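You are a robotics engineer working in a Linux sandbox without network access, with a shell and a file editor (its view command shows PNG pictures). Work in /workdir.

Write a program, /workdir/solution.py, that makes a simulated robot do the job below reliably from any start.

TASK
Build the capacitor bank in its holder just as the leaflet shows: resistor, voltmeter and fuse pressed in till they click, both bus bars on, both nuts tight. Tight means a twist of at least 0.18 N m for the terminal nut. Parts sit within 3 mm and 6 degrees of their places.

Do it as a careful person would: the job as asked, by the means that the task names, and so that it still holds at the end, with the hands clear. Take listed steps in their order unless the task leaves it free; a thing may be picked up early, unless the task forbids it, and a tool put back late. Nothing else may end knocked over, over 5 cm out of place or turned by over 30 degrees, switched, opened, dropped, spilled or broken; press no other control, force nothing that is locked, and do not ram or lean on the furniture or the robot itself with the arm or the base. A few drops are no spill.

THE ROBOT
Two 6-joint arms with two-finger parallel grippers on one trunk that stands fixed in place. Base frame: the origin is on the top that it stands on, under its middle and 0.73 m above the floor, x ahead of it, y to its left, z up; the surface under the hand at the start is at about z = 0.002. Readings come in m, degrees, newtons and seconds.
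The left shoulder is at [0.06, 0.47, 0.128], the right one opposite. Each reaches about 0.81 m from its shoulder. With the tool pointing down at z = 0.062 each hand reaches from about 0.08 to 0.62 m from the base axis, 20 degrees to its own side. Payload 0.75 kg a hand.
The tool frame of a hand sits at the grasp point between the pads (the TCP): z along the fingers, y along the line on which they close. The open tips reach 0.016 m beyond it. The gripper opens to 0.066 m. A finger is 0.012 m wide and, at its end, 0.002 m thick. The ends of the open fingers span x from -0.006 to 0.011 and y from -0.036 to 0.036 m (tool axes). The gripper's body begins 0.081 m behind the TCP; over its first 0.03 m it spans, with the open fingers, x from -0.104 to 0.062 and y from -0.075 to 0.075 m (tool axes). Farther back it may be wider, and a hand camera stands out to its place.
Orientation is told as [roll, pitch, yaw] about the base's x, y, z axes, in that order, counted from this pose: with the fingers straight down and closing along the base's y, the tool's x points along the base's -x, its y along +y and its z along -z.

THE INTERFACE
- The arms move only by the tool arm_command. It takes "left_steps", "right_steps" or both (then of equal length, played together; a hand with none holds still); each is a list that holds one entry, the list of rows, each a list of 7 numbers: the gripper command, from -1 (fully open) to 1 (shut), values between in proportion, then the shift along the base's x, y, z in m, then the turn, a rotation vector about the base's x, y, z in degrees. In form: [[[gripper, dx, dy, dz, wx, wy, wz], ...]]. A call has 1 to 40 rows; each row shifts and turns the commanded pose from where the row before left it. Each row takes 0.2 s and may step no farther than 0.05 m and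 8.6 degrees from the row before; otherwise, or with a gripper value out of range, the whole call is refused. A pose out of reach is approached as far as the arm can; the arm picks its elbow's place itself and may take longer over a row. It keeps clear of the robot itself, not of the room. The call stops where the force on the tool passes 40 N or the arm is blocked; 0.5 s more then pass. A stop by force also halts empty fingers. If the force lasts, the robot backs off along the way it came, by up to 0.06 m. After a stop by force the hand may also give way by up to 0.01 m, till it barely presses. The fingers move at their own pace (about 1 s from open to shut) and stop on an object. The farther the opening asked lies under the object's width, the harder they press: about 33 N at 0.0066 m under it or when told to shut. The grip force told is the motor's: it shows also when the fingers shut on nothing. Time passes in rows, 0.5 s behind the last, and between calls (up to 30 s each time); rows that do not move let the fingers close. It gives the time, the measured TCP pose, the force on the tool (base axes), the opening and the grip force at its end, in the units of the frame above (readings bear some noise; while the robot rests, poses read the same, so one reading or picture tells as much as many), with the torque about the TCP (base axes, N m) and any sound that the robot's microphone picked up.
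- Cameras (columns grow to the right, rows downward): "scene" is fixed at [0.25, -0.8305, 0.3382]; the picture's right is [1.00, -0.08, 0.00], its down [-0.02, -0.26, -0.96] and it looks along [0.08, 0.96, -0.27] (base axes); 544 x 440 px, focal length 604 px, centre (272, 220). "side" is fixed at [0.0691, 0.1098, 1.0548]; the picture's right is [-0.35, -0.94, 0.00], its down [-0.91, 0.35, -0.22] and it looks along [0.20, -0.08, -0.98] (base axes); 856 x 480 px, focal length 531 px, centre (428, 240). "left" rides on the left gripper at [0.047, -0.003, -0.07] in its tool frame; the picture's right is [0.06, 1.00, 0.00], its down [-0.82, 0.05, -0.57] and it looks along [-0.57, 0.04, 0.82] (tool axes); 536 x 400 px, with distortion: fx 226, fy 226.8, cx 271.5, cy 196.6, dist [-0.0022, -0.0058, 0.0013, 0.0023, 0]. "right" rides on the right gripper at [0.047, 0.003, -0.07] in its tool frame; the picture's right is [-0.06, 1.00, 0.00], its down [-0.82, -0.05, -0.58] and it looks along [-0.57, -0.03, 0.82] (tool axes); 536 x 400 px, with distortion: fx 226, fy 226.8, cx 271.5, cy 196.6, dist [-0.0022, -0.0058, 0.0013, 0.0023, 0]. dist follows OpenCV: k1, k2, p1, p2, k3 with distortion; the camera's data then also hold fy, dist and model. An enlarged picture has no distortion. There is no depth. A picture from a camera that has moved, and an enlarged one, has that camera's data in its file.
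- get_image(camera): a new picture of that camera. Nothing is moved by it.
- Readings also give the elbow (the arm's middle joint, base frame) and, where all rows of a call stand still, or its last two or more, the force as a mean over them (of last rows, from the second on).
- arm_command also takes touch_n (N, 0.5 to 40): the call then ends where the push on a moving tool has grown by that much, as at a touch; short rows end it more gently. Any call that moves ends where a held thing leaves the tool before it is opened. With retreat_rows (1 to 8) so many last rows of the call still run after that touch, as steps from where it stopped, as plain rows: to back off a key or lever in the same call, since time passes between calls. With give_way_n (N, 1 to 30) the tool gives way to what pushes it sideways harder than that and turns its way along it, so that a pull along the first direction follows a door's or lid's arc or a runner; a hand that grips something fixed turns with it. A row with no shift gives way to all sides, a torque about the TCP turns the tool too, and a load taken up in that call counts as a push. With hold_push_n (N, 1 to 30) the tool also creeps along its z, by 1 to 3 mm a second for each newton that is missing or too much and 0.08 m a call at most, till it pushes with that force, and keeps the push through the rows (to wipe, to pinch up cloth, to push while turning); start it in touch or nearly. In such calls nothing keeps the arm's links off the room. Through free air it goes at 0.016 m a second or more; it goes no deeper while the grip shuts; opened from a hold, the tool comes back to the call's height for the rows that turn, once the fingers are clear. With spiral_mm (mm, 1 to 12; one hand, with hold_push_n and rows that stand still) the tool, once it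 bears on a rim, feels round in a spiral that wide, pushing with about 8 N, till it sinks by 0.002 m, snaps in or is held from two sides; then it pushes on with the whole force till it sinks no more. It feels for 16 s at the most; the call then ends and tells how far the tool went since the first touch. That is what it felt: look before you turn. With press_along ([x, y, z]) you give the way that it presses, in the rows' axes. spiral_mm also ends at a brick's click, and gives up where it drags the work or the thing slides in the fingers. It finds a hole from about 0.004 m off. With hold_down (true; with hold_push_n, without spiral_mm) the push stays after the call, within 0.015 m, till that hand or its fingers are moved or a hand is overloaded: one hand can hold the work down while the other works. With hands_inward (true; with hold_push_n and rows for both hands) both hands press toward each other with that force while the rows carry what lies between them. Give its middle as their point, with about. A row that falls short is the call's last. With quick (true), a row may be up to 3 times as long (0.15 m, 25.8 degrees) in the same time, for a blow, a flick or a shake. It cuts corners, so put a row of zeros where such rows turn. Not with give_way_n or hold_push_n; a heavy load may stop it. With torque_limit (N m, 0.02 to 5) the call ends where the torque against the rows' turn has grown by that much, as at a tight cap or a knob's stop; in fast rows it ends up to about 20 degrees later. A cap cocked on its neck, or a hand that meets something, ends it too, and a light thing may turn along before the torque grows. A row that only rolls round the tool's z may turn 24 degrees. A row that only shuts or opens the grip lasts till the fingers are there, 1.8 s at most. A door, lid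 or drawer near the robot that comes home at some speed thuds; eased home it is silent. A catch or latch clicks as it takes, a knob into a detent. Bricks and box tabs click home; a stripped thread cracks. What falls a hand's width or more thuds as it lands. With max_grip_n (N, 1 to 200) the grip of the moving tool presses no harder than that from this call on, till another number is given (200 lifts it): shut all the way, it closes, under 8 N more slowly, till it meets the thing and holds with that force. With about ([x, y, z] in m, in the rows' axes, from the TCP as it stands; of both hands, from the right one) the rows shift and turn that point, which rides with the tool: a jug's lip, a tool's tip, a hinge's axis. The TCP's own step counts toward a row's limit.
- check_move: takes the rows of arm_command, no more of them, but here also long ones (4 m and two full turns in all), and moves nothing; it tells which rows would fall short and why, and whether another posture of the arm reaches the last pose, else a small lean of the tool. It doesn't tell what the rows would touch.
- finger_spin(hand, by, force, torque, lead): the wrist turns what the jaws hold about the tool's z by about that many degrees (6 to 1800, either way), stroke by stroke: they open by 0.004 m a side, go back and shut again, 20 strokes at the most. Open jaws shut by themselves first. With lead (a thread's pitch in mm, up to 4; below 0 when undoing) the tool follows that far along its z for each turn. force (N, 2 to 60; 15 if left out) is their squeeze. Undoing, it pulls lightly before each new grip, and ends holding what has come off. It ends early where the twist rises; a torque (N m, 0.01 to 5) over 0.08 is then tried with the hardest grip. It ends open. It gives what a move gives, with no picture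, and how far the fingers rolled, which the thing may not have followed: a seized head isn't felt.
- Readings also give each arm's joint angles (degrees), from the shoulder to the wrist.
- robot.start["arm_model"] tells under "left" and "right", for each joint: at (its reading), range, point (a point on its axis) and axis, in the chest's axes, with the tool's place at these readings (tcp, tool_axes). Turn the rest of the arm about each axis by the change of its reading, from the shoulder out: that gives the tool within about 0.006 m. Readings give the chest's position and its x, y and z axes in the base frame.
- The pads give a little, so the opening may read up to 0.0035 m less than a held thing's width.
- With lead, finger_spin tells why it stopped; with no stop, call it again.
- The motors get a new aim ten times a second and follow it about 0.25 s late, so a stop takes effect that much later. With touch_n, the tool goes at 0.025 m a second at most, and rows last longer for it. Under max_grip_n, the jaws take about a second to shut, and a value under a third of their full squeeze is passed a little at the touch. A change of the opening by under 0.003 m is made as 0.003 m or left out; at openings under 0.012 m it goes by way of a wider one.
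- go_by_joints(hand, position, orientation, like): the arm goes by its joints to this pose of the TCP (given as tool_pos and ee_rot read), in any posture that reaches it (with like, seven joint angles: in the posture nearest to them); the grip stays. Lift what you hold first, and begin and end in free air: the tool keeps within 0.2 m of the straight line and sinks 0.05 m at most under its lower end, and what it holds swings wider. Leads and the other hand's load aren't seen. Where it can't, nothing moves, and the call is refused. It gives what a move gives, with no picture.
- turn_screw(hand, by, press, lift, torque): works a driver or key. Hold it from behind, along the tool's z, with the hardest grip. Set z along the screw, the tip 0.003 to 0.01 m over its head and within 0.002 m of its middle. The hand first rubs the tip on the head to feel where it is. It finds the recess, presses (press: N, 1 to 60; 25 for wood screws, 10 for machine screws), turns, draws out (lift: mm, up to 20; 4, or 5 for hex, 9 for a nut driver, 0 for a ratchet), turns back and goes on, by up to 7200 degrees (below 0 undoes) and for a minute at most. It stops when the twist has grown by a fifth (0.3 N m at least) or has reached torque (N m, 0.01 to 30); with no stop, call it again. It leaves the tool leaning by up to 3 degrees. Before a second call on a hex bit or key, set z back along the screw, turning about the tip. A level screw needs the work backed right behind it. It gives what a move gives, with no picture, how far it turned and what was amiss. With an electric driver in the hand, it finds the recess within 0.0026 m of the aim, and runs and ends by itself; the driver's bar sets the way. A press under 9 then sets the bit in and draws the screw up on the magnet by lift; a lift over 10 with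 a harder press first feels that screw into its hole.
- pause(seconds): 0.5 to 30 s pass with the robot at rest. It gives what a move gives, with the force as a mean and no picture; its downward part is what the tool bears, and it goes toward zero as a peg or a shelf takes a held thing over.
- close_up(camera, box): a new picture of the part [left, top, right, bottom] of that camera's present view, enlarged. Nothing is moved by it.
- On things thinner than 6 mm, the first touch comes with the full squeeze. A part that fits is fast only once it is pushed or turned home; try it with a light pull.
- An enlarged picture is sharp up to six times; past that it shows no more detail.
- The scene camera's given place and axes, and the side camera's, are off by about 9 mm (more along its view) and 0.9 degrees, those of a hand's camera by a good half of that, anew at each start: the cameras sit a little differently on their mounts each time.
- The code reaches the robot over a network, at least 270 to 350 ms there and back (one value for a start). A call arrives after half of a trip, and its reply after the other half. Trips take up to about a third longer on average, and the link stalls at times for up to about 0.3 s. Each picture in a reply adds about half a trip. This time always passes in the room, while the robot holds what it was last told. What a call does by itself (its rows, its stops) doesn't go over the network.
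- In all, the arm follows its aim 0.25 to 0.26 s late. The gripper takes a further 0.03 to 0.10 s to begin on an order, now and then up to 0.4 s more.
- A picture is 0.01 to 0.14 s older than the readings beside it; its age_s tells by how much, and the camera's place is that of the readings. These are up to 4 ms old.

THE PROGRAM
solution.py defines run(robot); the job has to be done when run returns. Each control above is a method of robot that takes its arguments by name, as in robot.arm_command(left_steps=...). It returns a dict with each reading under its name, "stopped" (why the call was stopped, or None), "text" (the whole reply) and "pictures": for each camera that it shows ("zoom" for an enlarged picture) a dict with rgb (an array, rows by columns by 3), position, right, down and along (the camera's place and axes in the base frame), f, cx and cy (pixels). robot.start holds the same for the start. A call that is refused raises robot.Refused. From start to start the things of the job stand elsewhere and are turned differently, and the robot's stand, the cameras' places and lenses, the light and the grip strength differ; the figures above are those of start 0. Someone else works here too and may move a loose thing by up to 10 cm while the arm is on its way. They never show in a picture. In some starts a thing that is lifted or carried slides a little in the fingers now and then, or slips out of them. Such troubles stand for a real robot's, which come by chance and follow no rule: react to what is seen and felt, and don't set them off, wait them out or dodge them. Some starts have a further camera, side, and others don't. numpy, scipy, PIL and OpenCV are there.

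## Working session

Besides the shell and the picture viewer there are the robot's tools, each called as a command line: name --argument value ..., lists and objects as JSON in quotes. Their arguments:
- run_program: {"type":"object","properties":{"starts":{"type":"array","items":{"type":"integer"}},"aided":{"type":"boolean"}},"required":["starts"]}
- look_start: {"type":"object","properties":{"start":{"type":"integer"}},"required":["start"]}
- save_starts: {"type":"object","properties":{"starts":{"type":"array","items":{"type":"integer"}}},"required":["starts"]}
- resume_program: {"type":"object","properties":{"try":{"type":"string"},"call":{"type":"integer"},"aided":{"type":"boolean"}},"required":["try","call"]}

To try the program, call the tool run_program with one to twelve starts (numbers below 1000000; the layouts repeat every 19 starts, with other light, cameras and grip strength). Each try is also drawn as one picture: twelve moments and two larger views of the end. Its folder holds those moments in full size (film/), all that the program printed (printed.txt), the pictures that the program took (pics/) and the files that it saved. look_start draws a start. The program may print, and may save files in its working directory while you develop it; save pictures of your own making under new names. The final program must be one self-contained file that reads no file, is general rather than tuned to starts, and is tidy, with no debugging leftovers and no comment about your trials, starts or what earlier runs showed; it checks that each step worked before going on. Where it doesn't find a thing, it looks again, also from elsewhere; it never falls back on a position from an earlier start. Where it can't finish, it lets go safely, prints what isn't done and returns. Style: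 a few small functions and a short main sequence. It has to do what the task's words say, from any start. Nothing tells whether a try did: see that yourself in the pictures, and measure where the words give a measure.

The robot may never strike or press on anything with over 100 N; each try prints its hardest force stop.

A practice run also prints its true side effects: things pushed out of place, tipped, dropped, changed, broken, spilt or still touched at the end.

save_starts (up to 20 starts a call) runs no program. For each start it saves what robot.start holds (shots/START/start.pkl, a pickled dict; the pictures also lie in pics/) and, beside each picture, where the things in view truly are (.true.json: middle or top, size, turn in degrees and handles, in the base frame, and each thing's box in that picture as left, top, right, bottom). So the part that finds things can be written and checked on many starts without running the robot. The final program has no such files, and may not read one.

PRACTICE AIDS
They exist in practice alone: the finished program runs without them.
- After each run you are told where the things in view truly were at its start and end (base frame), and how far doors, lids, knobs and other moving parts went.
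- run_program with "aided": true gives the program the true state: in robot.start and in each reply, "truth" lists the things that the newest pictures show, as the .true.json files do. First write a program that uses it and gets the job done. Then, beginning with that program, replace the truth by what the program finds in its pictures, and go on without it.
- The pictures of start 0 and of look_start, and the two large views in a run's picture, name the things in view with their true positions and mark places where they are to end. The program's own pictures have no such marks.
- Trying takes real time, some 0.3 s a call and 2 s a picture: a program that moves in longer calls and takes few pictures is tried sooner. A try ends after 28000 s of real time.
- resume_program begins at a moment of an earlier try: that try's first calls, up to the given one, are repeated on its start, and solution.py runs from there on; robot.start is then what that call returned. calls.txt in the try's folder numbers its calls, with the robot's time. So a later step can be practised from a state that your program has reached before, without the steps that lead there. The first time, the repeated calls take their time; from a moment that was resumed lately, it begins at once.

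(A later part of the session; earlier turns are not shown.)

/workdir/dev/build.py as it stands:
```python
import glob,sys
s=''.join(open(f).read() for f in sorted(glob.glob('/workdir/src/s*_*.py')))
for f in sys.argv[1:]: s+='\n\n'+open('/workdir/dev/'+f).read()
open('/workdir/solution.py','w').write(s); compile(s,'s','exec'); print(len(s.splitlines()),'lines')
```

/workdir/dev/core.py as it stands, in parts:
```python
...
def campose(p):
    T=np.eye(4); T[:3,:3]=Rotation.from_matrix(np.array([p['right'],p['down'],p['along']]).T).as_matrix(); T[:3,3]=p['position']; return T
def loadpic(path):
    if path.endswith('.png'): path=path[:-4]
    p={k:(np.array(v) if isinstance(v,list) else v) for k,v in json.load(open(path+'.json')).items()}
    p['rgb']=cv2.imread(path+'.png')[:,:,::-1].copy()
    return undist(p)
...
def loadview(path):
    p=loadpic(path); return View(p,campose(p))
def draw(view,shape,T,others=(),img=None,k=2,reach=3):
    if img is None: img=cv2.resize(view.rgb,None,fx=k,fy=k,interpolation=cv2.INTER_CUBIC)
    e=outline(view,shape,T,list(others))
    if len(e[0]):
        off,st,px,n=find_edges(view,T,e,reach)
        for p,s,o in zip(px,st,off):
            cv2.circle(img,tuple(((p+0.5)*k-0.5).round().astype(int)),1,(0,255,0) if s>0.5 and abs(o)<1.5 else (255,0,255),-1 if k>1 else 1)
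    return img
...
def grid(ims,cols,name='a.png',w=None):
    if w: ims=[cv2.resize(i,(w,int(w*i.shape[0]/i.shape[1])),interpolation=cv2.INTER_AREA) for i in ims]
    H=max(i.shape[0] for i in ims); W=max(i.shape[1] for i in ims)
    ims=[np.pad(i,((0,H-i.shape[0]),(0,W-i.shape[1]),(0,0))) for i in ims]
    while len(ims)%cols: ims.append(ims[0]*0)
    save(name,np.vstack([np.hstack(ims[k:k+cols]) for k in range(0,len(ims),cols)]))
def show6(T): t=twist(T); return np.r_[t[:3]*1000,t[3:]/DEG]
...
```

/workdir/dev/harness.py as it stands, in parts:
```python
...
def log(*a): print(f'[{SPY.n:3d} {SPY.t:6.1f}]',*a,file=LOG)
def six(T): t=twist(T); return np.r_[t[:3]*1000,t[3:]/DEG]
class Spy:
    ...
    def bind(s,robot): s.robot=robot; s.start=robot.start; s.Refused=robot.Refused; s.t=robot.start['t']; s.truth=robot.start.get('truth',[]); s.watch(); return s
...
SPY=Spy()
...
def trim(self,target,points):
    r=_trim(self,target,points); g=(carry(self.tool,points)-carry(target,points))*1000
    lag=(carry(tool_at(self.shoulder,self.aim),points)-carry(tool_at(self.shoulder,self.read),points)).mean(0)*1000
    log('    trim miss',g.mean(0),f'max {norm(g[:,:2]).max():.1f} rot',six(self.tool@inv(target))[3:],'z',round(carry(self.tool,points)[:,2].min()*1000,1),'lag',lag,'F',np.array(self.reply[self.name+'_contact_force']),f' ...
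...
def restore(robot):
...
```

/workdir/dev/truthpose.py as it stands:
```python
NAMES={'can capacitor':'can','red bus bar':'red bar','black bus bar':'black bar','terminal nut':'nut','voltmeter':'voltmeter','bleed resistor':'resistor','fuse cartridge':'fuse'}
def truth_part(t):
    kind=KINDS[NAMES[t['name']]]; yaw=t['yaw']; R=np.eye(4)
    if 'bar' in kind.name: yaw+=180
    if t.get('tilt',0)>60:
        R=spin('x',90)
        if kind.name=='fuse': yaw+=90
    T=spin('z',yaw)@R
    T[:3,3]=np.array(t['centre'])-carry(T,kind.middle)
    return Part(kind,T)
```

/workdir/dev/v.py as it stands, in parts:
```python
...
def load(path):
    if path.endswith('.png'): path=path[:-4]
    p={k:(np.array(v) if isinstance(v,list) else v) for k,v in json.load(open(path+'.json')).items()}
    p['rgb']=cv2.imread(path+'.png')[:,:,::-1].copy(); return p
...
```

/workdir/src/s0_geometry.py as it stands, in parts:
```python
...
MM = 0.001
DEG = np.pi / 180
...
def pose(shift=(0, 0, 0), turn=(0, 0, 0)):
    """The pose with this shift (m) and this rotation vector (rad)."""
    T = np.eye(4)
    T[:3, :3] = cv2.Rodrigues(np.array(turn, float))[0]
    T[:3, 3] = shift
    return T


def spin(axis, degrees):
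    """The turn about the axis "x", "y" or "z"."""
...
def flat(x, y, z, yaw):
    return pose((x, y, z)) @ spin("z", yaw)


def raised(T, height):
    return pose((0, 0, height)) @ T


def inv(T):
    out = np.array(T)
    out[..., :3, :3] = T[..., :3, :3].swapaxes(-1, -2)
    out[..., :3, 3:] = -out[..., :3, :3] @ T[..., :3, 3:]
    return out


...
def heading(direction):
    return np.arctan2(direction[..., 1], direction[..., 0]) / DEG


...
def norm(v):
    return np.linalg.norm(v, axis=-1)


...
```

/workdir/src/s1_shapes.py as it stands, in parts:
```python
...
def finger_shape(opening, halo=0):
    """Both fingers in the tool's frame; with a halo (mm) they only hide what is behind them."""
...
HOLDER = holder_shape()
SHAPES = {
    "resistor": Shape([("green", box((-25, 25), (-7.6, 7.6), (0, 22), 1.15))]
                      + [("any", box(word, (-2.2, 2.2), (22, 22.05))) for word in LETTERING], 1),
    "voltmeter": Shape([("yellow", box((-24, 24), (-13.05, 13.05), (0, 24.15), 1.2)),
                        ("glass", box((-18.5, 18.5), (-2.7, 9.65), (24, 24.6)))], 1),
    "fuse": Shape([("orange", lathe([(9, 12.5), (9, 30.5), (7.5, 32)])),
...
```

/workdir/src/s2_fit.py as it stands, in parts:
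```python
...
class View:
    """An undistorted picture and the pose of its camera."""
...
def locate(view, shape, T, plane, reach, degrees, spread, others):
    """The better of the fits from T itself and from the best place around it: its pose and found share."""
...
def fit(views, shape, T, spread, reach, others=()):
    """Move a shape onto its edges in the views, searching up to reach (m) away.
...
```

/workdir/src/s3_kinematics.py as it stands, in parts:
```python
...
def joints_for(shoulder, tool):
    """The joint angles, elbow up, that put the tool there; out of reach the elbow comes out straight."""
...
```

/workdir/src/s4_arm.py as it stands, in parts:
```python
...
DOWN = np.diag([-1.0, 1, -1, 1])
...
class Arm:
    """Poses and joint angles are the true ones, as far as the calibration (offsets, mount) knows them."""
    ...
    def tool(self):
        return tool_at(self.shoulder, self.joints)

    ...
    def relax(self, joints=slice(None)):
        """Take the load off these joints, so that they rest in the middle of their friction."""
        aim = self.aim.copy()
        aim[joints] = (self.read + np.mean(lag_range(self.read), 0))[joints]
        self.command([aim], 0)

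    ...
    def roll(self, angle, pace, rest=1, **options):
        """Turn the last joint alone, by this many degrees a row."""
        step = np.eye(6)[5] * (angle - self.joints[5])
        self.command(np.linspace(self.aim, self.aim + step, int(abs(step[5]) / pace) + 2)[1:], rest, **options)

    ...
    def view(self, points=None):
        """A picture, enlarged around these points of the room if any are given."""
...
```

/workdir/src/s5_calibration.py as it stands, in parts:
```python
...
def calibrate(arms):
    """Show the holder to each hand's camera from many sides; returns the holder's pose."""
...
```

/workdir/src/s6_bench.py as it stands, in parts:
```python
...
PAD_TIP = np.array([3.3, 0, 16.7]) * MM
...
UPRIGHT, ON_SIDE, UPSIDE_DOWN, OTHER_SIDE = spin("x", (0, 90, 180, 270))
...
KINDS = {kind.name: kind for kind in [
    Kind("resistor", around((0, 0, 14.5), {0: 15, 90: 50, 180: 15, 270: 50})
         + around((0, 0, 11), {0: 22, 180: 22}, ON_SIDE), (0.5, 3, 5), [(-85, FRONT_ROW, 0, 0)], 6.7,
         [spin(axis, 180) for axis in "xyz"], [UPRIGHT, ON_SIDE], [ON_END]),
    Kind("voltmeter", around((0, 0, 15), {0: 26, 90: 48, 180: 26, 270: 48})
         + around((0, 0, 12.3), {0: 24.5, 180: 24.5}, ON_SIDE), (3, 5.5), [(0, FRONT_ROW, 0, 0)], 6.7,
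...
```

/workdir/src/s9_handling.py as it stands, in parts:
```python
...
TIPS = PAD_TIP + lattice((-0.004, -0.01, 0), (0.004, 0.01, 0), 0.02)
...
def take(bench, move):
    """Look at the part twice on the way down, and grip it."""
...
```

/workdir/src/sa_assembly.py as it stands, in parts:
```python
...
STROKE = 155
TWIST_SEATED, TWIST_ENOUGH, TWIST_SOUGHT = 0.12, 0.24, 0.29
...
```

```bash
cd /workdir; for f in runs/02[0-5]_*/log.txt; do python3 - $f <<'EOF'
import sys,re
L=open(sys.argv[1]).read().splitlines()
for i,l in enumerate(L):
    if 'pushed' in l and i+2<len(L) and any('roll (155' in x for x in L[i+1:i+3]):
        t=[x for x in L[i-8:i] if 'trim' in x][-1]
        r=[x for x in L[i+1:i+3] if 'roll' in x][0]
        print(sys.argv[1][5:17],l.split('pushed')[1],re.search(r'miss \[.*?\]',t).group(),re.search(r'F \[.*?\]',t).group(),r.split('10)')[1][:110])
EOF
done
```

```text
024_start100  False [0.6 6.9] miss [-0.3 -0.6  4.9] F [ 0.9  0.7 15.7]  [ 378.3 -122.   104.7] j6 154.3 M -0.01 0.026 [(0.091, 29.0)]
024_start100  False [0.5 6.6] miss [-0.2 -0.3  4.8] F [-0.5  0.1 14.9]  [356.4 146.6 106.3] j6 154.5 M 0.06 0.0264 [(0.091, -139.0)]
024_start105  False [0.2 7.1] miss [0.1 0.1 4.9] F [ 5.6  5.4 12.4]  [380.  -76.3 105.1] j6 154.0 M 0.04 0.0262 [(0.091, -83.0)]
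024_start105  False [0.5 6.3] miss [-0.1 -0.4  4.8] F [ 0.8 -1.4 16.3]  [360.4 195.1 104.2] j6 154.6 M 0.01 0.026 [(0.091, -95.0)]
024_start107  False [0.3 7.6] miss [-0.2 -0.2  4.8] F [ 1.7  2.9 13.7]  [372.1 -74.4 106.2] j6 154.4 M 0.03 0.0262 [(0.091, 90.0)]
024_start107  False [0.3 6.1] miss [-0.  -0.3  4.7] F [ 0.1 -0.7 13.8]  [351.2 195.7 103.8] j6 155.1 M 0.03 0.0262 [(0.091, -10.0)]
024_start108  False [0.5 6.8] miss [-0.2 -0.3  4.9] F [ 0.5  0.1 15.8]  [375.4 -74.  103.8] j6 154.8 M 0.02 0.0264 [(0.091, 25.0)]
024_start108  False [1.1 6.2] miss [-0.6 -0.8  4.8] F [ 1.5 -3.7 13.3]  [352.7 196.1 105.5] j6 154.5 M 0.02 0.0261 [(0.091, -117.0)]
025_start110  False [0.1 6.8] miss [ 0.1 -0.1  5. ] F [ 2.3  2.6 14.7]  [ 381.9 -175.3  102.7] j6 154.6 M 0.05 0.0263 [(0.091, -172.0)]
025_start110  False [0.6 6.2] miss [-0.4 -0.3  4.9] F [ 1.6 -3.1 13.1]  [359.9  94.9 105.9] j6 154.2 M 0.05 0.0263 [(0.091, -65.0)]
025_start112  False [0.2 6.1] miss [0.2 0.1 4.9] F [5.6 6.8 9.7]  [383.2 -79.5 104.9] j6 154.3 M 0.02 0.0262 [(0.09, 105.0)]
025_start112  False [0.2 5.7] miss [0.1 0.1 4.9] F [-2.8  2.3 19.4]  [365.6 190.5 103.5] j6 154.4 M 0.06 0.0262 [(0.091, -111.0)]
025_start113  False [0.4 6.3] miss [-0.   0.3  4.9] F [ 0.8  1.7 15.1]  [ 377.1 -177.6  103.8] j6 154.7 M 0.03 0.0262 [(0.091, 96.0)]
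025_start113  False [0.1 6.5] miss [-0.  -0.2  4.8] F [ 1.8 -1.9 14.8]  [358.5  94.4 107.5] j6 155.2 M 0.0 0.026 [(0.091, -67.0)]
025_start114  False [0.6 6.3] miss [0.6 0.2 4.8] F [ 3.4  2.2 15.3]  [ 380.4 -179.1  103.2] j6 154.3 M 0.03 0.026 [(0.091, -131.0)]
025_start114  False [0.1 6.6] miss [-0.1 -0.1  4.9] F [ 1.9 -4.2 13.4]  [364.   91.4 103.6] j6 154.4 M 0.03 0.0263 [(0.091, 134.0)]
025_start115  False [0.5 6. ] miss [ 0.5 -0.1  4.9] F [ 2.5  0.6 13.7]  [ 380.8 -172.8  102.1] j6 154.4 M 0.13 0.0262 [(0.091, 95.0)]
025_start115  False [0.1 6.7] miss [-0.1 -0.1  4.9] F [ 3.6 -3.6 11.1]  [358.2  98.8 103.2] j6 154.5 M 0.01 0.026 [(0.091, -125.0)]
025_start116  False [0.2 6.9] miss [-0.1  0.1  4.9] F [ 2.1  1.  13.6]  [ 383.  -126.5  106. ] j6 154.7 M 0.04 0.0259 [(0.091, -119.0)]
025_start116  False [0.7 6.9] miss [ 0.1 -0.6  4.8] F [ 3.1 -1.8 13.6]  [363.4 144.  103.1] j6 154.2 M 0.08 0.0263 [(0.091, 40.0)]
025_start117  False [0.6 6.5] miss [0.4 0.2 4.8] F [ 1.   2.1 15.1]  [ 382.2 -174.3  104.5] j6 154.2 M 0.06 0.0262 [(0.091, 45.0)]
025_start117  False [0.6 6.8] miss [-0.4 -0.4  5. ] F [ 3.  -3.7 13.1]  [362.2  96.5 108.5] j6 154.2 M 0.07 0.0262 [(0.091, -135.0)]
025_start118  False [0.4 6.1] miss [0.4 0.1 4.8] F [-3.2 -1.6 18.3]  [ 384.6 -274.7  103.6] j6 154.7 M 0.04 0.0262 [(0.091, 114.0)]
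025_start118  False [0.4 7.6] miss [0.2 0.3 5. ] F [-0.6 -1.7  5.6]  [363.6  -4.9 106.7] j6 154.9 M 0.04 0.0262 [(0.091, 100.0)]
025_start119  False [0.3 6.5] miss [-0.2 -0.2  4.8] F [ 3.   3.1 12.9]  [ 377.7 -122.6  104.4] j6 154.8 M -0.01 0.0259 [(0.091, 29.0)]
025_start119  False [0.3 6.5] miss [-0.2 -0.2  4.8] F [-0.9  0.9 15.1]  [355.4 147.1 104.4] j6 154.4 M 0.05 0.0262 [(0.091, -137.0)]
```

```bash
cd /workdir; sed -n 636,668p runs/029_start207/calls.txt | tr '\n' ';'; cat runs/029_start207/pics/703_zoom.json; cat dev/t_n.py | head -50; cat dev/resume.txt
```

```text
636 1231.0 s arm_command;637 1232.7 s arm_command;638 1234.5 s arm_command;639 1234.9 s close_up;640 1239.4 s arm_command;641 1239.8 s close_up;642 1241.7 s arm_command;643 1242.8 s arm_command;644 1243.2 s close_up;645 1243.8 s close_up;646 1245.6 s arm_command;647 1247.2 s arm_command;648 1248.7 s arm_command;649 1250.0 s arm_command;650 1251.3 s arm_command;651 1252.6 s arm_command;652 1253.9 s arm_command;653 1255.2 s arm_command;654 1256.6 s arm_command;655 1258.0 s arm_command;656 1259.6 s arm_command;657 1260.8 s arm_command;658 1266.8 s arm_command;659 1267.8 s arm_command;660 1269.3 s arm_command;661 1273.6 s arm_command;662 1274.8 s arm_command;663 1276.9 s arm_command;664 1279.0 s arm_command;665 1282.3 s arm_command;666 1282.7 s close_up;667 1290.7 s arm_command;668 1291.1 s close_up;{"position": [0.323, 0.1931, 0.1947], "right": [-0.0183, 0.9976, 0.0666], "down": [0.8542, -0.019, 0.5195], "along": [0.5195, 0.0664, -0.8518], "f": 286.4, "cx": 250.8, "cy": 254.9, "age_s": 0.073}def run(robot):
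    robot=SPY.bind(robot); st=restore(robot)
    if st: arms,bench,more=st
    else:
        arms=[Arm(robot,n) for n in('left','right')]
        for a in arms: park(a)
        bench=Bench(arms,calibrate(arms))
        seen={}
        for t in robot.start['truth']:
            if t['name'] in NAMES: bench.parts.append(truth_part(t))
    QUIET[0]=False; kind=KINDS['nut']
    for _ in range(4):
        m=min((plan(bench,p) for p in bench.parts if p.kind is kind and p.place is None),key=lambda m:m.cost); log('MOVE',describe(m))
        try:
            held=carry_over(bench,m,pick(bench,m)); break
        except Lost as e:
            log('LOST',e); bench.forget(m.part); missing=bench.missing; bench.missing=lambda:[k for k in missing() if k is kind]; find_parts(bench)
    arm=m.arm
    best=min(ROUND,key=lambda y:abs(arm.reachable(m.goal@spin('z',y)@inv(held))[5]+40)); m=m._replace(goal=m.goal@spin('z',best))
    held=carry_over(bench,m,held)
    goal,held=line_up(bench,m,held); log('held',six(inv(m.grasp@held)))
    target,points=goal@inv(held),carry(held,kind.foot)
    close_in(arm,target,points,kind.entry+.002,.8*MM)
    push(arm,target,points,.005,.003)
    checkpoint('nut on',arms,bench,arm=arm.name,held=held,goal=goal)
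    axis=np.array([[0,0,0.]])
    for k in range(7):
        r=arm.robot.finger_spin(hand=arm.name,by=360,force=15,torque=.25,lead=1.5); arm.take(r)
        log('spin',(arm.tool[:3,3]-target[:3,3])*1000,arm.joints,arm.opening,r[arm.name+'_moment'],r[arm.name+'_contact_force'],[(t['centre'],t['yaw'],t['tilt']) for t in SPY.truth if t['name']=='terminal nut'])
        if r['stopped']: break
    checkpoint('spun',arms,bench,arm=arm.name,held=held,goal=goal)
    let_go(m)
/workdir/runs/025_start110/ckpt/514.pkl
```

```bash
cd /workdir; cat > dev/t_pull.py <<'EOF'
def run(robot):
    robot=SPY.bind(robot); arms,bench,more=restore(robot)
    for a in arms: a.offsets=np.zeros(6); a.take(robot.start)
    arm=min(arms,key=lambda a:a.opening); arm.grip=1.0
    def show(tag):
        arm.view()
        log(tag,arm.tool[:3,3]*1000,six(arm.tool@DOWN)[3:],'F',np.array(arm.reply[arm.name+'_contact_force']),arm.opening,[(t['centre'],t['yaw'],t['tilt']) for t in SPY.truth if t['name']=='terminal nut' and norm(np.array(t['centre'])-arm.tool[:3,3])<.04])
    show('start')
    arm.roll(STROKE,10,torque_limit=TWIST_SEATED); show('rolled')
    arm.relax(); show('relaxed')
    T=arm.tool
    for k in range(4):
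        arm.trim(raised(arm.tool,.004)@np.eye(4),TIPS); show('pull')
EOF
python3 dev/build.py truthpose.py harness.py t_pull.py
```

```text
1747 lines
```

resume_program --try "runs/029_start207" --call 657 --aided true

```text
start 207: the program ran to its end; ended at 1278 s after 13 calls; force stops 0; side effects: cb nut red is still touched; picture: runs/030_start207/film.png
truly, at the start (base frame, m): can capacitor middle [0.317, 0.44, 0.037], turned 30.0 degrees; can capacitor middle [0.461, 0.229, 0.037], turned 137.0 degrees; can capacitor middle [0.343, 0.325, 0.037], turned -104.0 degrees; can capacitor middle [0.434, 0.324, 0.037], turned -128.0 degrees; red bus bar middle [0.27, -0.095, 0.016], turned -78.0 degrees; black bus bar middle [0.208, 0.188, 0.016], turned 118.0 degrees; terminal nut middle [0.183, -0.122, 0.009], turned 87.0 degrees; terminal nut middle [0.467, -0.104, 0.011], turned 0.0 degrees; voltmeter middle [0.388, -0.253, 0.014], turned 12.0 degrees; bleed resistor middle [0.47, 0.083, 0.01], turned -152.0 degrees; fuse cartridge middle [0.449, -0.058, 0.011], turned 146.0 degrees; brass spacer middle [0.265, -0.32, 0.015], turned -90.0 degrees; thrust collar middle [0.335, -0.32, 0.007], turned -90.0 degrees; thumb nut middle [0.405, -0.32, 0.011], turned -90.0 degrees; leaflet middle [0.619, 0.022, 0.133], turned -90.0 degrees; green stator coil middle [0.265, -0.385, 0.013], turned 110.0 degrees
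truly, at the end (base frame, m): can capacitor middle [0.369, -0.021, 0.045], turned -90.0 degrees; can capacitor middle [0.369, 0.087, 0.045], turned -88.0 degrees; can capacitor middle [0.369, 0.033, 0.045], turned -90.0 degrees; can capacitor middle [0.369, 0.142, 0.045], turned -90.0 degrees; red bus bar middle [0.383, 0.034, 0.087], turned -90.0 degrees; black bus bar middle [0.363, 0.087, 0.087], turned 90.0 degrees; terminal nut middle [0.363, 0.192, 0.103], turned -104.0 degrees; terminal nut middle [0.382, -0.075, 0.085], turned -86.0 degrees; voltmeter middle [0.314, 0.06, 0.022], turned -90.0 degrees; bleed resistor middle [0.314, 0.145, 0.022], turned -90.0 degrees; fuse cartridge middle [0.314, -0.025, 0.026], turned 4.0 degrees; white stator coil middle [0.335, -0.455, 0.013], turned 160.0 degrees; yellow stator coil middle [0.265, -0.455, 0.013], turned -90.0 degrees; green stator coil middle [0.335, -0.385, 0.013], turned -40.0 degrees; white stator coil middle [0.405, -0.455, 0.013], turned 10.0 degrees; green stator coil middle [0.265, -0.385, 0.013], turned 110.0 degrees
```

```bash
cd /workdir; cut -c1-220 runs/030_start207/log.txt; ls runs/030_start207/pics
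```

```text
[515 1260.8] start [366.9 198.4 108.6] [ 2.3  2.  -2.3] F [ 4.1 -3.9  7.4] 0.0264 [([0.365, 0.193, 0.094], 91.0, 1)]
[517 1266.9] rolled [366.3 195.7 108.4] [  1.9  -2.  163.1] F [ 5.5 -5.9  3.5] 0.0264 [([0.364, 0.191, 0.094], -104.0, 1)]
[519 1268.7] relaxed [367.1 195.6 108.4] [  1.1  -1.5 163. ] F [ 5.8 -5.5  5.9] 0.0264 [([0.365, 0.19, 0.094], -104.0, 1)]
[520 1270.9]     trim miss [-0.   0.  -3.9] max 0.0 rot [0. 0. 0.] z 91.5 lag [ 1.1 -1.6 12.5] F [ 4.8 -4.1 -1.3] short -3.3
[521 1270.9] pull [367.1 195.6 108.5] [  1.1  -1.5 163. ] F [ 4.8 -4.1 -1.3] 0.0264 [([0.365, 0.19, 0.094], -104.0, 1)]
[522 1273.0]     trim miss [-2.4  2.3 -2.4] max 3.3 rot [0.7 0.6 0.1] z 93.0 lag [ 3.3 -3.8 14.4] F [-2.3  3.2 -3. ] short -1.8
[523 1273.0] pull [364.9 197.7 110.1] [  2.1  -2.4 163.1] F [-2.3  3.2 -3. ] 0.0264 [([0.363, 0.192, 0.096], -104.0, 0)]
[524 1275.2]     trim miss [ 0.2 -0.1 -1.7] max 0.2 rot [ 0.2  0.2 -0. ] z 95.2 lag [ 3.1 -3.6 15.5] F [-2.5  3.1 -4.3] short -1.1
[525 1275.2] pull [365.1 197.6 112.4] [  2.4  -2.5 163. ] F [-2.5  3.1 -4.3] 0.0264 [([0.363, 0.192, 0.098], -104.0, 0)]
[526 1277.2]     trim miss [0.  0.3 1.2] max 0.3 rot [ 0.3  0.3 -0. ] z 100.3 lag [ 2.9 -3.8 13.7] F [-2.7  2.9 -5.2] short 1.8
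[527 1277.2] pull [365.2 197.8 117.6] [  2.9  -2.9 163. ] F [-2.7  2.9 -5.2] 0.0264 [([0.363, 0.192, 0.103], -104.0, 1)]
717_zoom.json
717_zoom.png
719_zoom.json
719_zoom.png
721_zoom.json
721_zoom.png
723_zoom.json
723_zoom.png
725_zoom.json
725_zoom.png
727_zoom.json
727_zoom.png
729_zoom.json
729_zoom.png
```

```bash
cd /workdir/dev; cat > n1.py <<'EOF'
from core import *
d='/workdir/runs/029_start207/pics/'
import pickle
st=pickle.load(open(sorted(glob.glob('/workdir/runs/025_start110/ckpt/*.pkl'))[0],'rb'))
mount=st['arms'][0]['mount']; kind=KINDS['nut']; ims=[]
H0=flat(.372,.06,.01,-90)
for n in (696,698,702,703):
    v=loadview(d+f'{n}_zoom'); tool=v.camera@inv(mount)
    fingers=(finger_shape(26.4,1.5),tool)
    T0=tool@pose((0,0,.0167+.0115-.006))@spin('x',180)
    for dz in (0,):
        T,sh=locate(v,kind.shape,T0@pose((0,0,dz)),tool@pose(PAD_TIP/2)@ON_SIDE,.009,20,[3*MM,MM,3*MM,2*DEG,4*DEG,2*DEG],[fingers])
        print(n,'nut',show6(inv(T0)@T),round(sh,2))
    im=draw(v,kind.shape,T,[fingers],k=2)
    if n>696:
        others=[fingers,(kind.shape,T)]+[(SHAPES['can'],H0@p) for p in KINDS['can'].places]+[(KINDS[k].shape,H0@KINDS[k].places[0]) for k in('black bar','red bar','resistor','voltmeter')]
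        H=H0
        for r in (.015,.008,.004,.003):
            oth=others[:2]+[(s,H@inv(H0)@P) for s,P in others[2:]]
            H,s,inf=fit([v],HOLDER,H,[.02]*3+[.1]*3,r,oth)
        print('  holder',show6(inv(H0)@H),round(s,2),'nut in holder',(inv(H)@T)[:3,3]*1000)
        im=draw(v,HOLDER,H,oth,img=im)
    ims.append(im)
grid(ims,2,w=800)
EOF
OMP_NUM_THREADS=1 python3 n1.py
```

```text
696 nut [ -2.95   0.01   3.84   0.1  -17.3    0.05] 0.26
698 nut [ 1.   -0.11 -0.1   0.08  0.42  0.04] 0.14
  holder [  7.81 -15.13  20.46  -1.07  -2.75  -2.7 ] 0.23 nut in holder [-141.21    0.97   84.61]
702 nut [ 4.28  0.22 -3.67 -0.17 20.08  0.03] 0.21
  holder [  6.7    1.33 -18.37  -1.53  -1.26   0.44] 0.31 nut in holder [-142.54  -13.19  105.35]
703 nut [ 4.09  0.06 -4.64 -0.04 19.74  0.02] 0.24
  holder [ 2.95 -9.62 -0.11 -1.61  1.94 -2.06] 0.38 nut in holder [-143.81   -7.89   78.23]
```

View /workdir/pics/a.png

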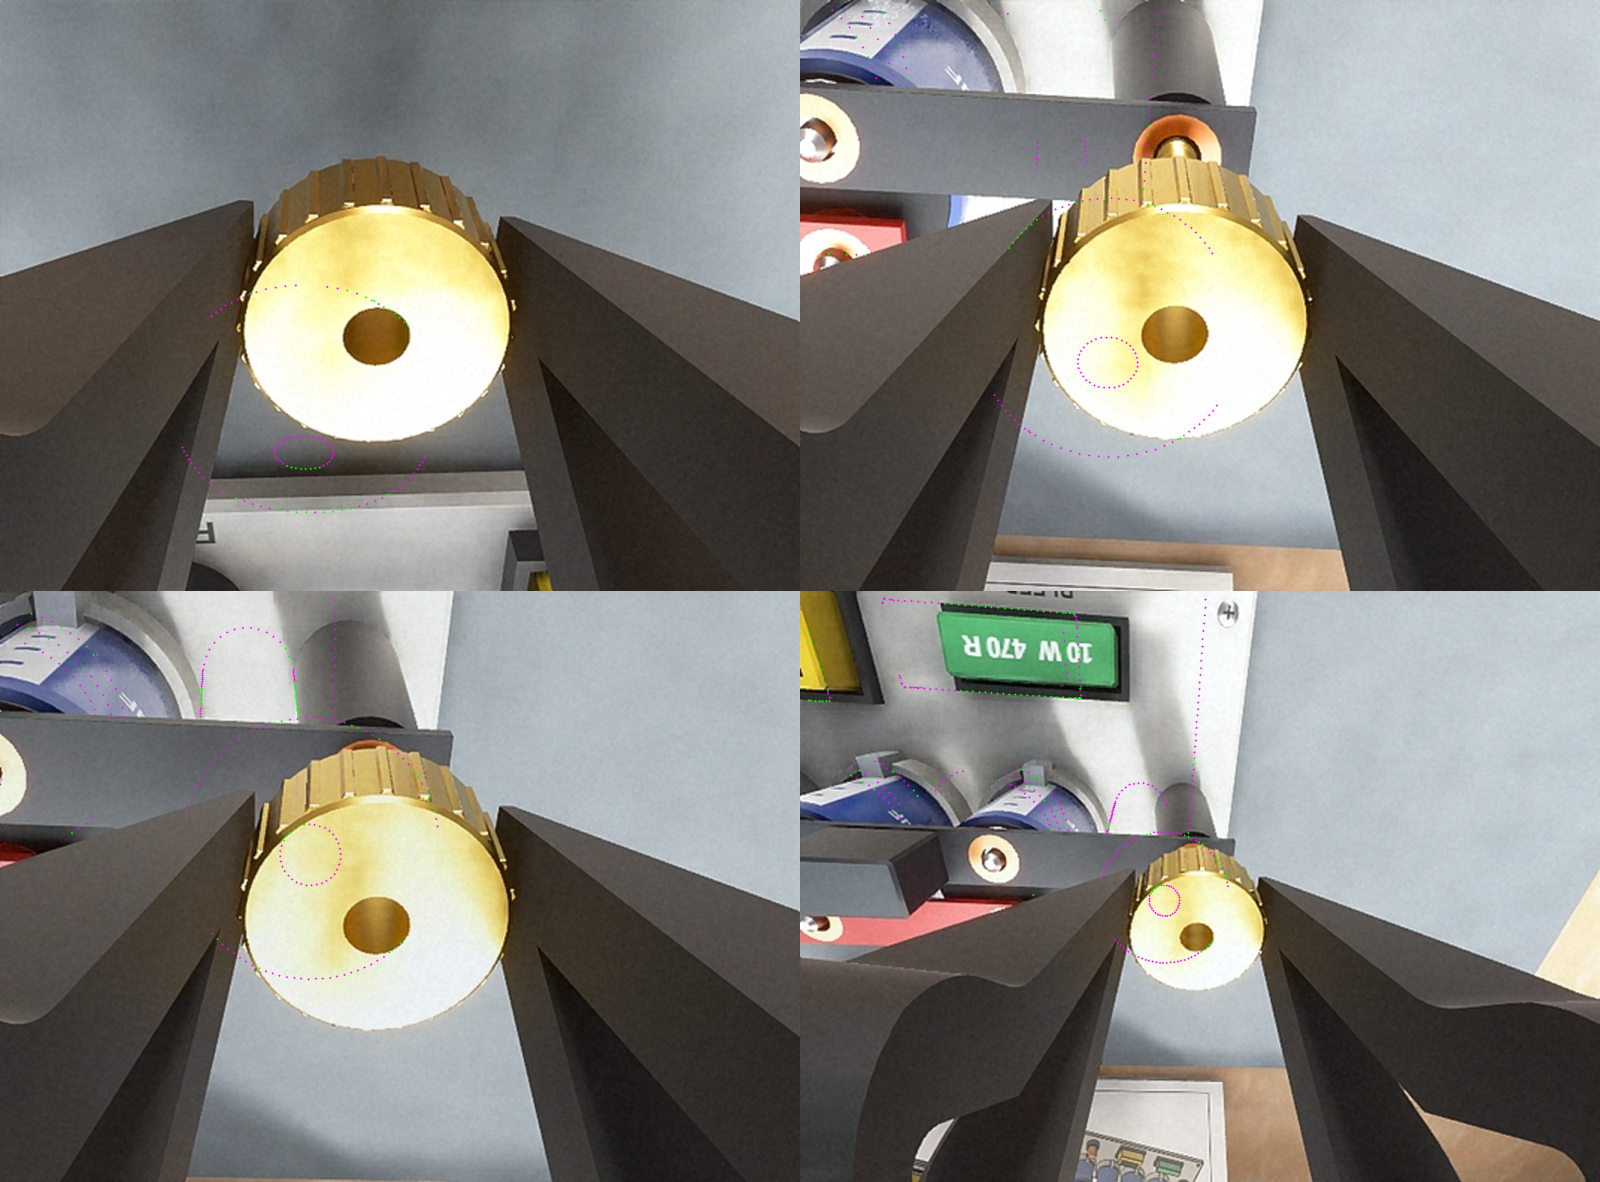

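save_starts --starts '[207,209]'

```text
shots/207: start.pkl, pics/000_scene.true.json, pics/000_right.true.json, pics/000_left.true.json, pics/000_side.true.json
shots/209: start.pkl, pics/000_scene.true.json, pics/000_right.true.json, pics/000_left.true.json, pics/000_side.true.json
```

```bash
cd /workdir/dev; cat > replay.py <<'EOF'
# rebuild the calibration of a clean run from its saved pictures
from core import *
import core
def rebuild(rundir,start):
    cache=f'/tmp/cal_{start}.pkl'
    class R: pass
    R.start=pickle.load(open(f'/workdir/shots/{start}/start.pkl','rb'))
    arms=[Arm(R,n) for n in('left','right')]; told={a.name:a.mount for a in arms}
    files=sorted(glob.glob(rundir+'/pics/*_zoom.png'),key=lambda f:int(os.path.basename(f).split('_')[0]))
    def show(arm,f):
        p=loadpic(f); arm.read=joints_for(arm.shoulder,campose(p)@inv(told[arm.name])); return View(p,arm.tool@arm.mount)
    if os.path.exists(cache):
        H,cal=pickle.load(open(cache,'rb'))
        for a,(o,m) in zip(arms,cal): a.offsets,a.mount=o,m
    else:
        it=iter(files); Arm.follow=lambda *a,**k:None; Arm.view=lambda self,points=None:show(self,next(it))
        H=calibrate(arms); pickle.dump((H,[(a.offsets,a.mount) for a in arms]),open(cache,'wb'))
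    return arms,H,lambda arm,n:show(arm,f'{rundir}/pics/{n:03d}_zoom.png')
EOF
cat > n1.py <<'EOF'
from replay import *
arms,H0,show=rebuild('/workdir/runs/029_start207',207); arm=arms[0]; arm.opening=.0264
print(H0[:3,3],heading(H0[:,0]),[a.offsets for a in arms]); kind=KINDS['nut']; ims=[]
for n in (696,698,702,703):
    v=show(arm,n); tool=arm.tool; fingers=arm.fingers()
    T0=tool@pose((0,0,.0167+.0115-.006))@spin('x',180)
    T,sh=locate(v,kind.shape,T0,tool@pose(PAD_TIP/2)@ON_SIDE,.009,20,[3*MM,MM,3*MM,2*DEG,4*DEG,2*DEG],[fingers])
    print(n,'nut',show6(inv(T0)@T),round(sh,2),T[:3,3]*1000)
    im=draw(v,kind.shape,T,[fingers],k=2)
    if n>696:
        others=[fingers,(kind.shape,T)]+[(SHAPES['can'],H0@p) for p in KINDS['can'].places]+[(KINDS[k].shape,H0@KINDS[k].places[0]) for k in('black bar','red bar','resistor','voltmeter')]
        H,s,inf=fit([v],HOLDER,H0,[2*MM]*3+[.5*DEG]*3,.003,others)
        print('  holder',show6(inv(H0)@H),round(s,2),'nut in holder',(inv(H)@T)[:3,3]*1000,'goal',(H@kind.places[0])[:3,3]*1000)
        im=draw(v,HOLDER,H,others,img=im)
    ims.append(im)
grid(ims,2,w=800)
EOF
OMP_NUM_THREADS=1 python3 n1.py
```

```text
[0.37 0.05 0.01] -90.52791698955127 [array([-0.5 ,  0.19,  0.03, -1.03, -2.39, -1.72]), array([ 1.63,  0.27, -0.2 , -5.79,  0.39,  3.01])]
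696 nut [-1.18 -0.12  0.31  0.23  1.39 -0.04] 0.92 [243.18   4.35  21.81]
698 nut [-0.96 -0.02  0.52  0.21  1.    0.15] 0.88 [365.99 187.41 110.09]
  holder [ 0.17 -0.68  0.96  0.03  0.06  0.18] 0.86 nut in holder [-133.12   -8.39   98.99] goal [364.41 189.34  77.4 ]
702 nut [-0.88 -0.07  0.54  0.13  0.82  0.02] 0.86 [365.26 188.35  99.17]
  holder [ 0.17 -0.06  0.45  0.03 -0.07  0.09] 0.8 nut in holder [-133.82   -9.96   88.89] goal [365.24 189.5   76.58]
703 nut [-0.67 -0.04  0.94  0.19  0.64 -0.01] 0.91 [365.05 188.33  99.47]
  holder [-0.01  0.34 -0.05 -0.03 -0.04 -0.  ] 0.92 nut in holder [-133.66  -10.87   89.59] goal [365.92 189.64  76.17]
```

View /workdir/pics/a.png

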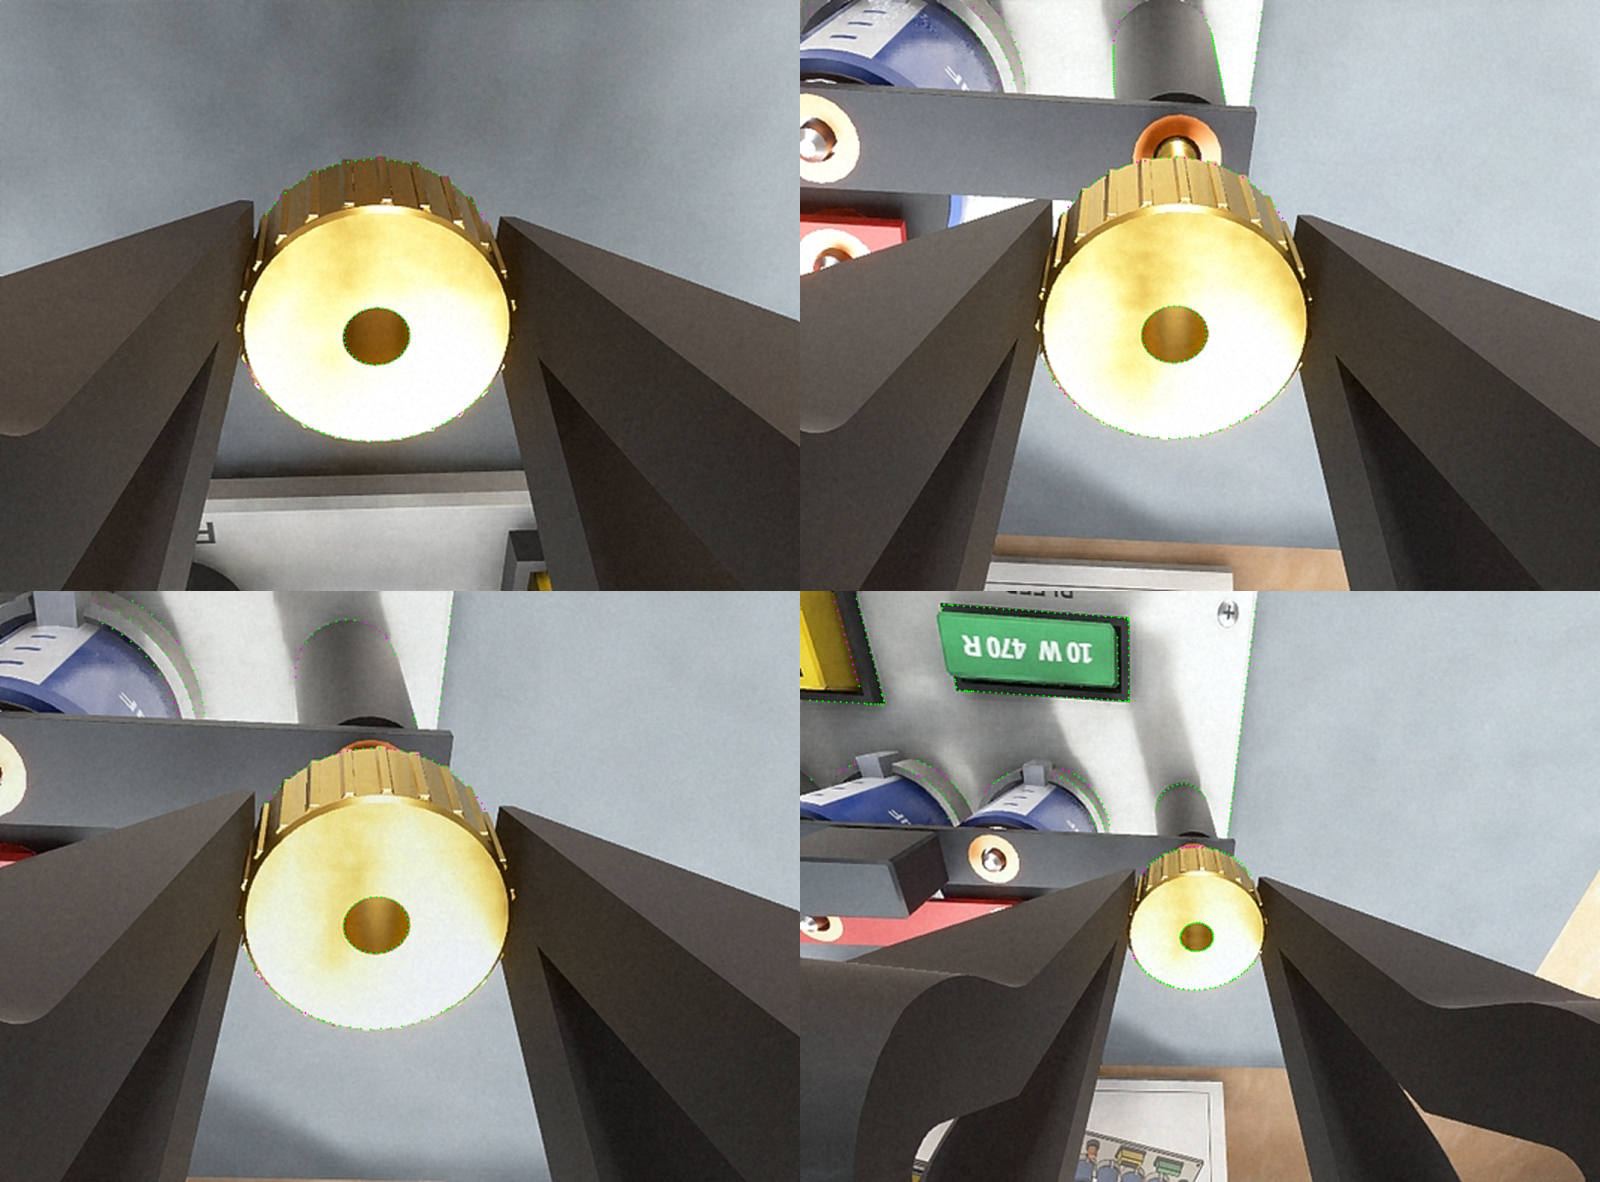

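```bash
cd /workdir/dev; sed -e "s/029_start207/030_start207/; s/(696,698,702,703)/(717,719,721,723)/; s/if n>696/if n>0/" n1.py > n2.py; OMP_NUM_THREADS=1 python3 n2.py; grep -n "MOVE nut" -A45 ../runs/025_start117/log.txt | grep -B1 -A14 "place_seen" | cut -c1-200 | head -60
```

```text
[0.37 0.05 0.01] -90.52791698955127 [array([-0.5 ,  0.19,  0.03, -1.03, -2.39, -1.72]), array([ 1.63,  0.27, -0.2 , -5.79,  0.39,  3.01])]
717 nut [-0.18 -0.08  1.41  0.12 -0.08  0.02] 0.99 [368.19 187.71  86.05]
  holder [ 0.19  0.56 -0.23 -0.03 -0.07 -0.07] 0.93 nut in holder [-133.21   -8.1    76.45] goal [366.3 189.5  75.9]
719 nut [-0.41 -0.1   0.81  0.1  -0.43 -0.01] 1.0 [370.   185.11  85.48]
  holder [ 0.19  0.66 -0.33 -0.25 -0.2  -0.11] 0.81 nut in holder [-130.46   -6.75   76.24] goal [366.75 189.65  75.54]
721 nut [-0.51 -0.12  0.75  0.03 -0.26  0.  ] 0.98 [370.76 184.6   85.54]
  holder [ 0.14  0.55 -0.33 -0.26 -0.19 -0.12] 0.82 nut in holder [-129.93   -5.92   76.27] goal [366.68 189.69  75.57]
723 nut [-0.47 -0.13  0.8  -0.   -0.28  0.01] 0.99 [370.72 184.68  85.68]
  holder [ 0.15  0.62 -0.28 -0.26 -0.2  -0.11] 0.8 nut in holder [-130.     -5.98   76.4 ] goal [366.71 189.69  75.58]
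614-[566 1083.5] held [ 0.5  0.1  0.2  0.3  0.1 -0.1] 0.0262
615-[567 1083.5]   fit place_seen holder share 0.99 moved [-0.1 -0.1  0.3 -0.   0.  -0.1] at [372.2 -38.3  10.3]
616-[568 1086.1]     trim miss [ 1.2 -0.3  0.7] max 1.2 rot [-1.4  1.4 -0.1] z 99.0 lag [0.6 1.9 9. ] F [4.  3.7 1.8] short 0.1
617-[569 1087.3]     trim miss [-0.2  0.5  1.8] max 0.6 rot [-1.   1.6 -0.1] z 96.8 lag [1.  1.4 7.8] F [2.7 3.3 2.3] short 1.2
618-[570 1088.8]     trim miss [-0.5  0.3  0.4] max 0.7 rot [-1.   1.4 -0.1] z 93.3 lag [1.6 1.2 8. ] F [3.5 3.7 2.2] short -0.2
619-[571 1090.2]     trim miss [-0.1  0.5 -0.5] max 0.5 rot [-0.7  1.1 -0.1] z 88.9 lag [1.7 0.8 9.1] F [3.9 4.2 1.9] short -1.1
620-[572 1091.5]     trim miss [ 0.9 -0.6  0.9] max 1.1 rot [-0.9  0.9  0.1] z 87.6 lag [0.8 1.6 8.4] F [1.6 1.6 1.2] short 0.6
621-[573 1092.7]     trim miss [ 0.5 -0.7 -0.1] max 0.9 rot [-0.9  0.9  0.1] z 86.6 lag [0.5 2.2 8.6] F [3.5 3.  2.1] short -0.2
622-[574 1094.0]     trim miss [-0.6  0.4 -0.2] max 0.8 rot [-0.5  1.2  0.1] z 86.5 lag [1.2 1.7 8.8] F [0.  1.1 0.8] short -0.2
623-[575 1095.4]     trim miss [0.1 0.1 1.3] max 0.2 rot [-0.4  0.9  0.1] z 82.9 lag [1.  1.8 8.3] F [4.8 4.3 6.6] short 0.6
624-[576 1096.9]     trim miss [0.2 0.1 4.9] max 0.2 rot [-0.2  0.8 -0. ] z 82.8 lag [0.9 1.8 4.1] F [ 3.6  2.1 10. ] short 4.2
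625-[577 1098.3]     trim miss [0.4 0.2 4.8] max 0.5 rot [ 0.6 -0.1 -0.1] z 82.7 lag [0.5 1.5 0.1] F [ 1.   2.1 15.1] short 4.1
626-[578 1099.4]   pushed False [0.6 6.5]
627-[579 1105.8]     roll (155, 10) [ 382.2 -174.3  104.5] j6 154.2 M 0.06 0.0262 [(0.091, 45.0)]
628-[581 1108.3]     opening 38 -> 37.1 force 0.0 tool moved [ 0.5  0.3 -0.  -0.1  0.2  0. ]
629-[582 1112.4]     roll (-155, 22) [ 383.3 -175.8  103.4] j6 -154.4 M 0.03 0.0371 [(0.091, 45.0)]
--
734-[695 1365.4] held [ 0.4 -0.1  3.5  0.2 -1.3 -0.1] 0.0262
735-[696 1365.4]   fit place_seen holder share 0.92 moved [-0.2 -0.1  0.3 -0.2 -0.1  0.1] at [372.2 -38.2  10.3]
736-[697 1368.1]     trim miss [ 0.  -0.2  2.8] max 0.2 rot [0.7 0.5 0. ] z 100.4 lag [ 0.9 -2.  10.9] F [ 4.8 -6.1  2.8] short 2.2
737-[698 1369.4]     trim miss [-0.1 -0.1  1. ] max 0.1 rot [ 0.6  0.4 -0. ] z 97.4 lag [ 1.  -2.  10.5] F [ 4.4 -5.   2.6] short 0.4
738-[699 1370.6]     trim miss [ 0.1 -0.3  1.2] max 0.3 rot [ 0.6  0.4 -0. ] z 94.6 lag [ 1.  -1.7  9.9] F [ 3.8 -5.4  2. ] short 0.6
739-[700 1371.9]     trim miss [ 0.   0.5 -1.6] max 0.5 rot [0.5 0.2 0.1] z 89.1 lag [ 1.  -2.3 12.1] F [ 4.9 -6.5  2.9] short -2.2
740-[701 1373.1]     trim miss [-0.  -0.6  1.3] max 0.6 rot [0.2 0.2 0.1] z 88.3 lag [ 1.1 -1.7 11.1] F [ 4.  -6.2  2.6] short 1.0
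741-[702 1374.6]     trim miss [ 0.  -0.5  1.6] max 0.5 rot [0.2 0.1 0.1] z 84.9 lag [ 1.1 -1.4 10.3] F [ 2.6 -4.2  2.1] short 0.8
742-[703 1376.0]     trim miss [-0.5 -0.4  3.2] max 0.6 rot [-0.  -0.1  0. ] z 83.1 lag [ 1.6 -1.2  7.8] F [ 4.3 -7.6 10.6] short 2.4
743-[704 1377.5]     trim miss [-0.4 -0.4  5. ] max 0.6 rot [-0.4 -0.4  0. ] z 82.9 lag [ 2.  -0.8  3.7] F [ 3.  -3.7 13.1] short 4.2
744-[705 1378.5]   pushed False [0.6 6.8]
745-[706 1384.0]     roll (155, 10) [362.2  96.5 108.5] j6 154.2 M 0.07 0.0262 [(0.091, -135.0)]
746-[708 1386.5]     opening 38 -> 37.1 force 0.0 tool moved [ 0.   0.4  0.2 -0.1 -0.   0. ]
747-[709 1390.5]     roll (-155, 22) [362.2  96.1 107.7] j6 -154.8 M 0.0 0.0371 [(0.091, -135.0)]
748-[710 1391.8]     trim miss [ 0.1 -0.4  1.2] max 0.4 rot [-0.4  0.4  0. ] z 88.1 lag [ 1.7 -1.5 12.4] F [ 4.7 -6.9  3.5] short 0.6
749-[711 1393.0]     trim miss [ 0.6 -0.9  2.7] max 1.1 rot [-0.5  0.3  0. ] z 86.8 lag [ 1.2 -0.7 10.3] F [ 3.4 -4.   2.8] short 2.1
```

```bash
cd /workdir; sed -n 496,522p runs/029_start207/calls.txt | tr '\n' ';'; ls runs/030_start207/ 
```

```text
496 924.3 s arm_command;497 925.6 s arm_command;498 927.2 s arm_command;499 929.1 s arm_command;500 929.4 s close_up;501 933.4 s arm_command;502 933.8 s close_up;503 935.6 s arm_command;504 936.8 s arm_command;505 937.2 s close_up;506 937.8 s close_up;507 939.4 s arm_command;508 940.7 s arm_command;509 942.1 s arm_command;510 943.5 s arm_command;511 944.7 s arm_command;512 946.0 s arm_command;513 947.4 s arm_command;514 948.9 s arm_command;515 950.4 s arm_command;516 951.5 s arm_command;517 957.9 s arm_command;518 958.9 s arm_command;519 960.4 s arm_command;520 964.5 s arm_command;521 966.0 s arm_command;522 975.8 s arm_command;calls.txt
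film
film.png
log.txt
pics
printed.txt
solution.py
```

resume_program --try "runs/029_start207" --call 516 --aided true

```text
start 207: the program ran to its end; ended at 970 s after 13 calls; force stops 0; side effects: cb nut black is still touched; picture: runs/032_start207/film.png
truly, at the start (base frame, m): can capacitor middle [0.317, 0.44, 0.037], turned 30.0 degrees; can capacitor middle [0.461, 0.229, 0.037], turned 137.0 degrees; can capacitor middle [0.343, 0.325, 0.037], turned -104.0 degrees; can capacitor middle [0.434, 0.324, 0.037], turned -128.0 degrees; red bus bar middle [0.27, -0.095, 0.016], turned -78.0 degrees; black bus bar middle [0.208, 0.188, 0.016], turned 118.0 degrees; terminal nut middle [0.183, -0.122, 0.009], turned 87.0 degrees; terminal nut middle [0.467, -0.104, 0.011], turned 0.0 degrees; voltmeter middle [0.388, -0.253, 0.014], turned 12.0 degrees; bleed resistor middle [0.47, 0.083, 0.01], turned -152.0 degrees; fuse cartridge middle [0.449, -0.058, 0.011], turned 146.0 degrees; brass spacer middle [0.265, -0.32, 0.015], turned -90.0 degrees; thrust collar middle [0.335, -0.32, 0.007], turned -90.0 degrees; thumb nut middle [0.405, -0.32, 0.011], turned -90.0 degrees; leaflet middle [0.619, 0.022, 0.133], turned -90.0 degrees; green stator coil middle [0.265, -0.385, 0.013], turned 110.0 degrees
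truly, at the end (base frame, m): can capacitor middle [0.369, -0.021, 0.045], turned -90.0 degrees; can capacitor middle [0.369, 0.087, 0.045], turned -88.0 degrees; can capacitor middle [0.369, 0.033, 0.045], turned -90.0 degrees; can capacitor middle [0.369, 0.142, 0.045], turned -90.0 degrees; red bus bar middle [0.383, 0.034, 0.087], turned -90.0 degrees; black bus bar middle [0.363, 0.087, 0.087], turned 90.0 degrees; terminal nut middle [0.183, -0.122, 0.009], turned 87.0 degrees; terminal nut middle [0.382, -0.075, 0.091], turned 98.0 degrees; voltmeter middle [0.314, 0.06, 0.022], turned -90.0 degrees; bleed resistor middle [0.314, 0.145, 0.022], turned -90.0 degrees; fuse cartridge middle [0.314, -0.025, 0.026], turned 4.0 degrees; leaflet middle [0.619, 0.022, 0.133], turned -90.0 degrees; thumb nut middle [0.405, -0.32, 0.011], turned -90.0 degrees; thrust collar middle [0.335, -0.32, 0.007], turned -90.0 degrees; brass spacer middle [0.265, -0.32, 0.015], turned -90.0 degrees; clamp nut middle [0.306, 0.68, 0.074], turned -90.0 degrees
```

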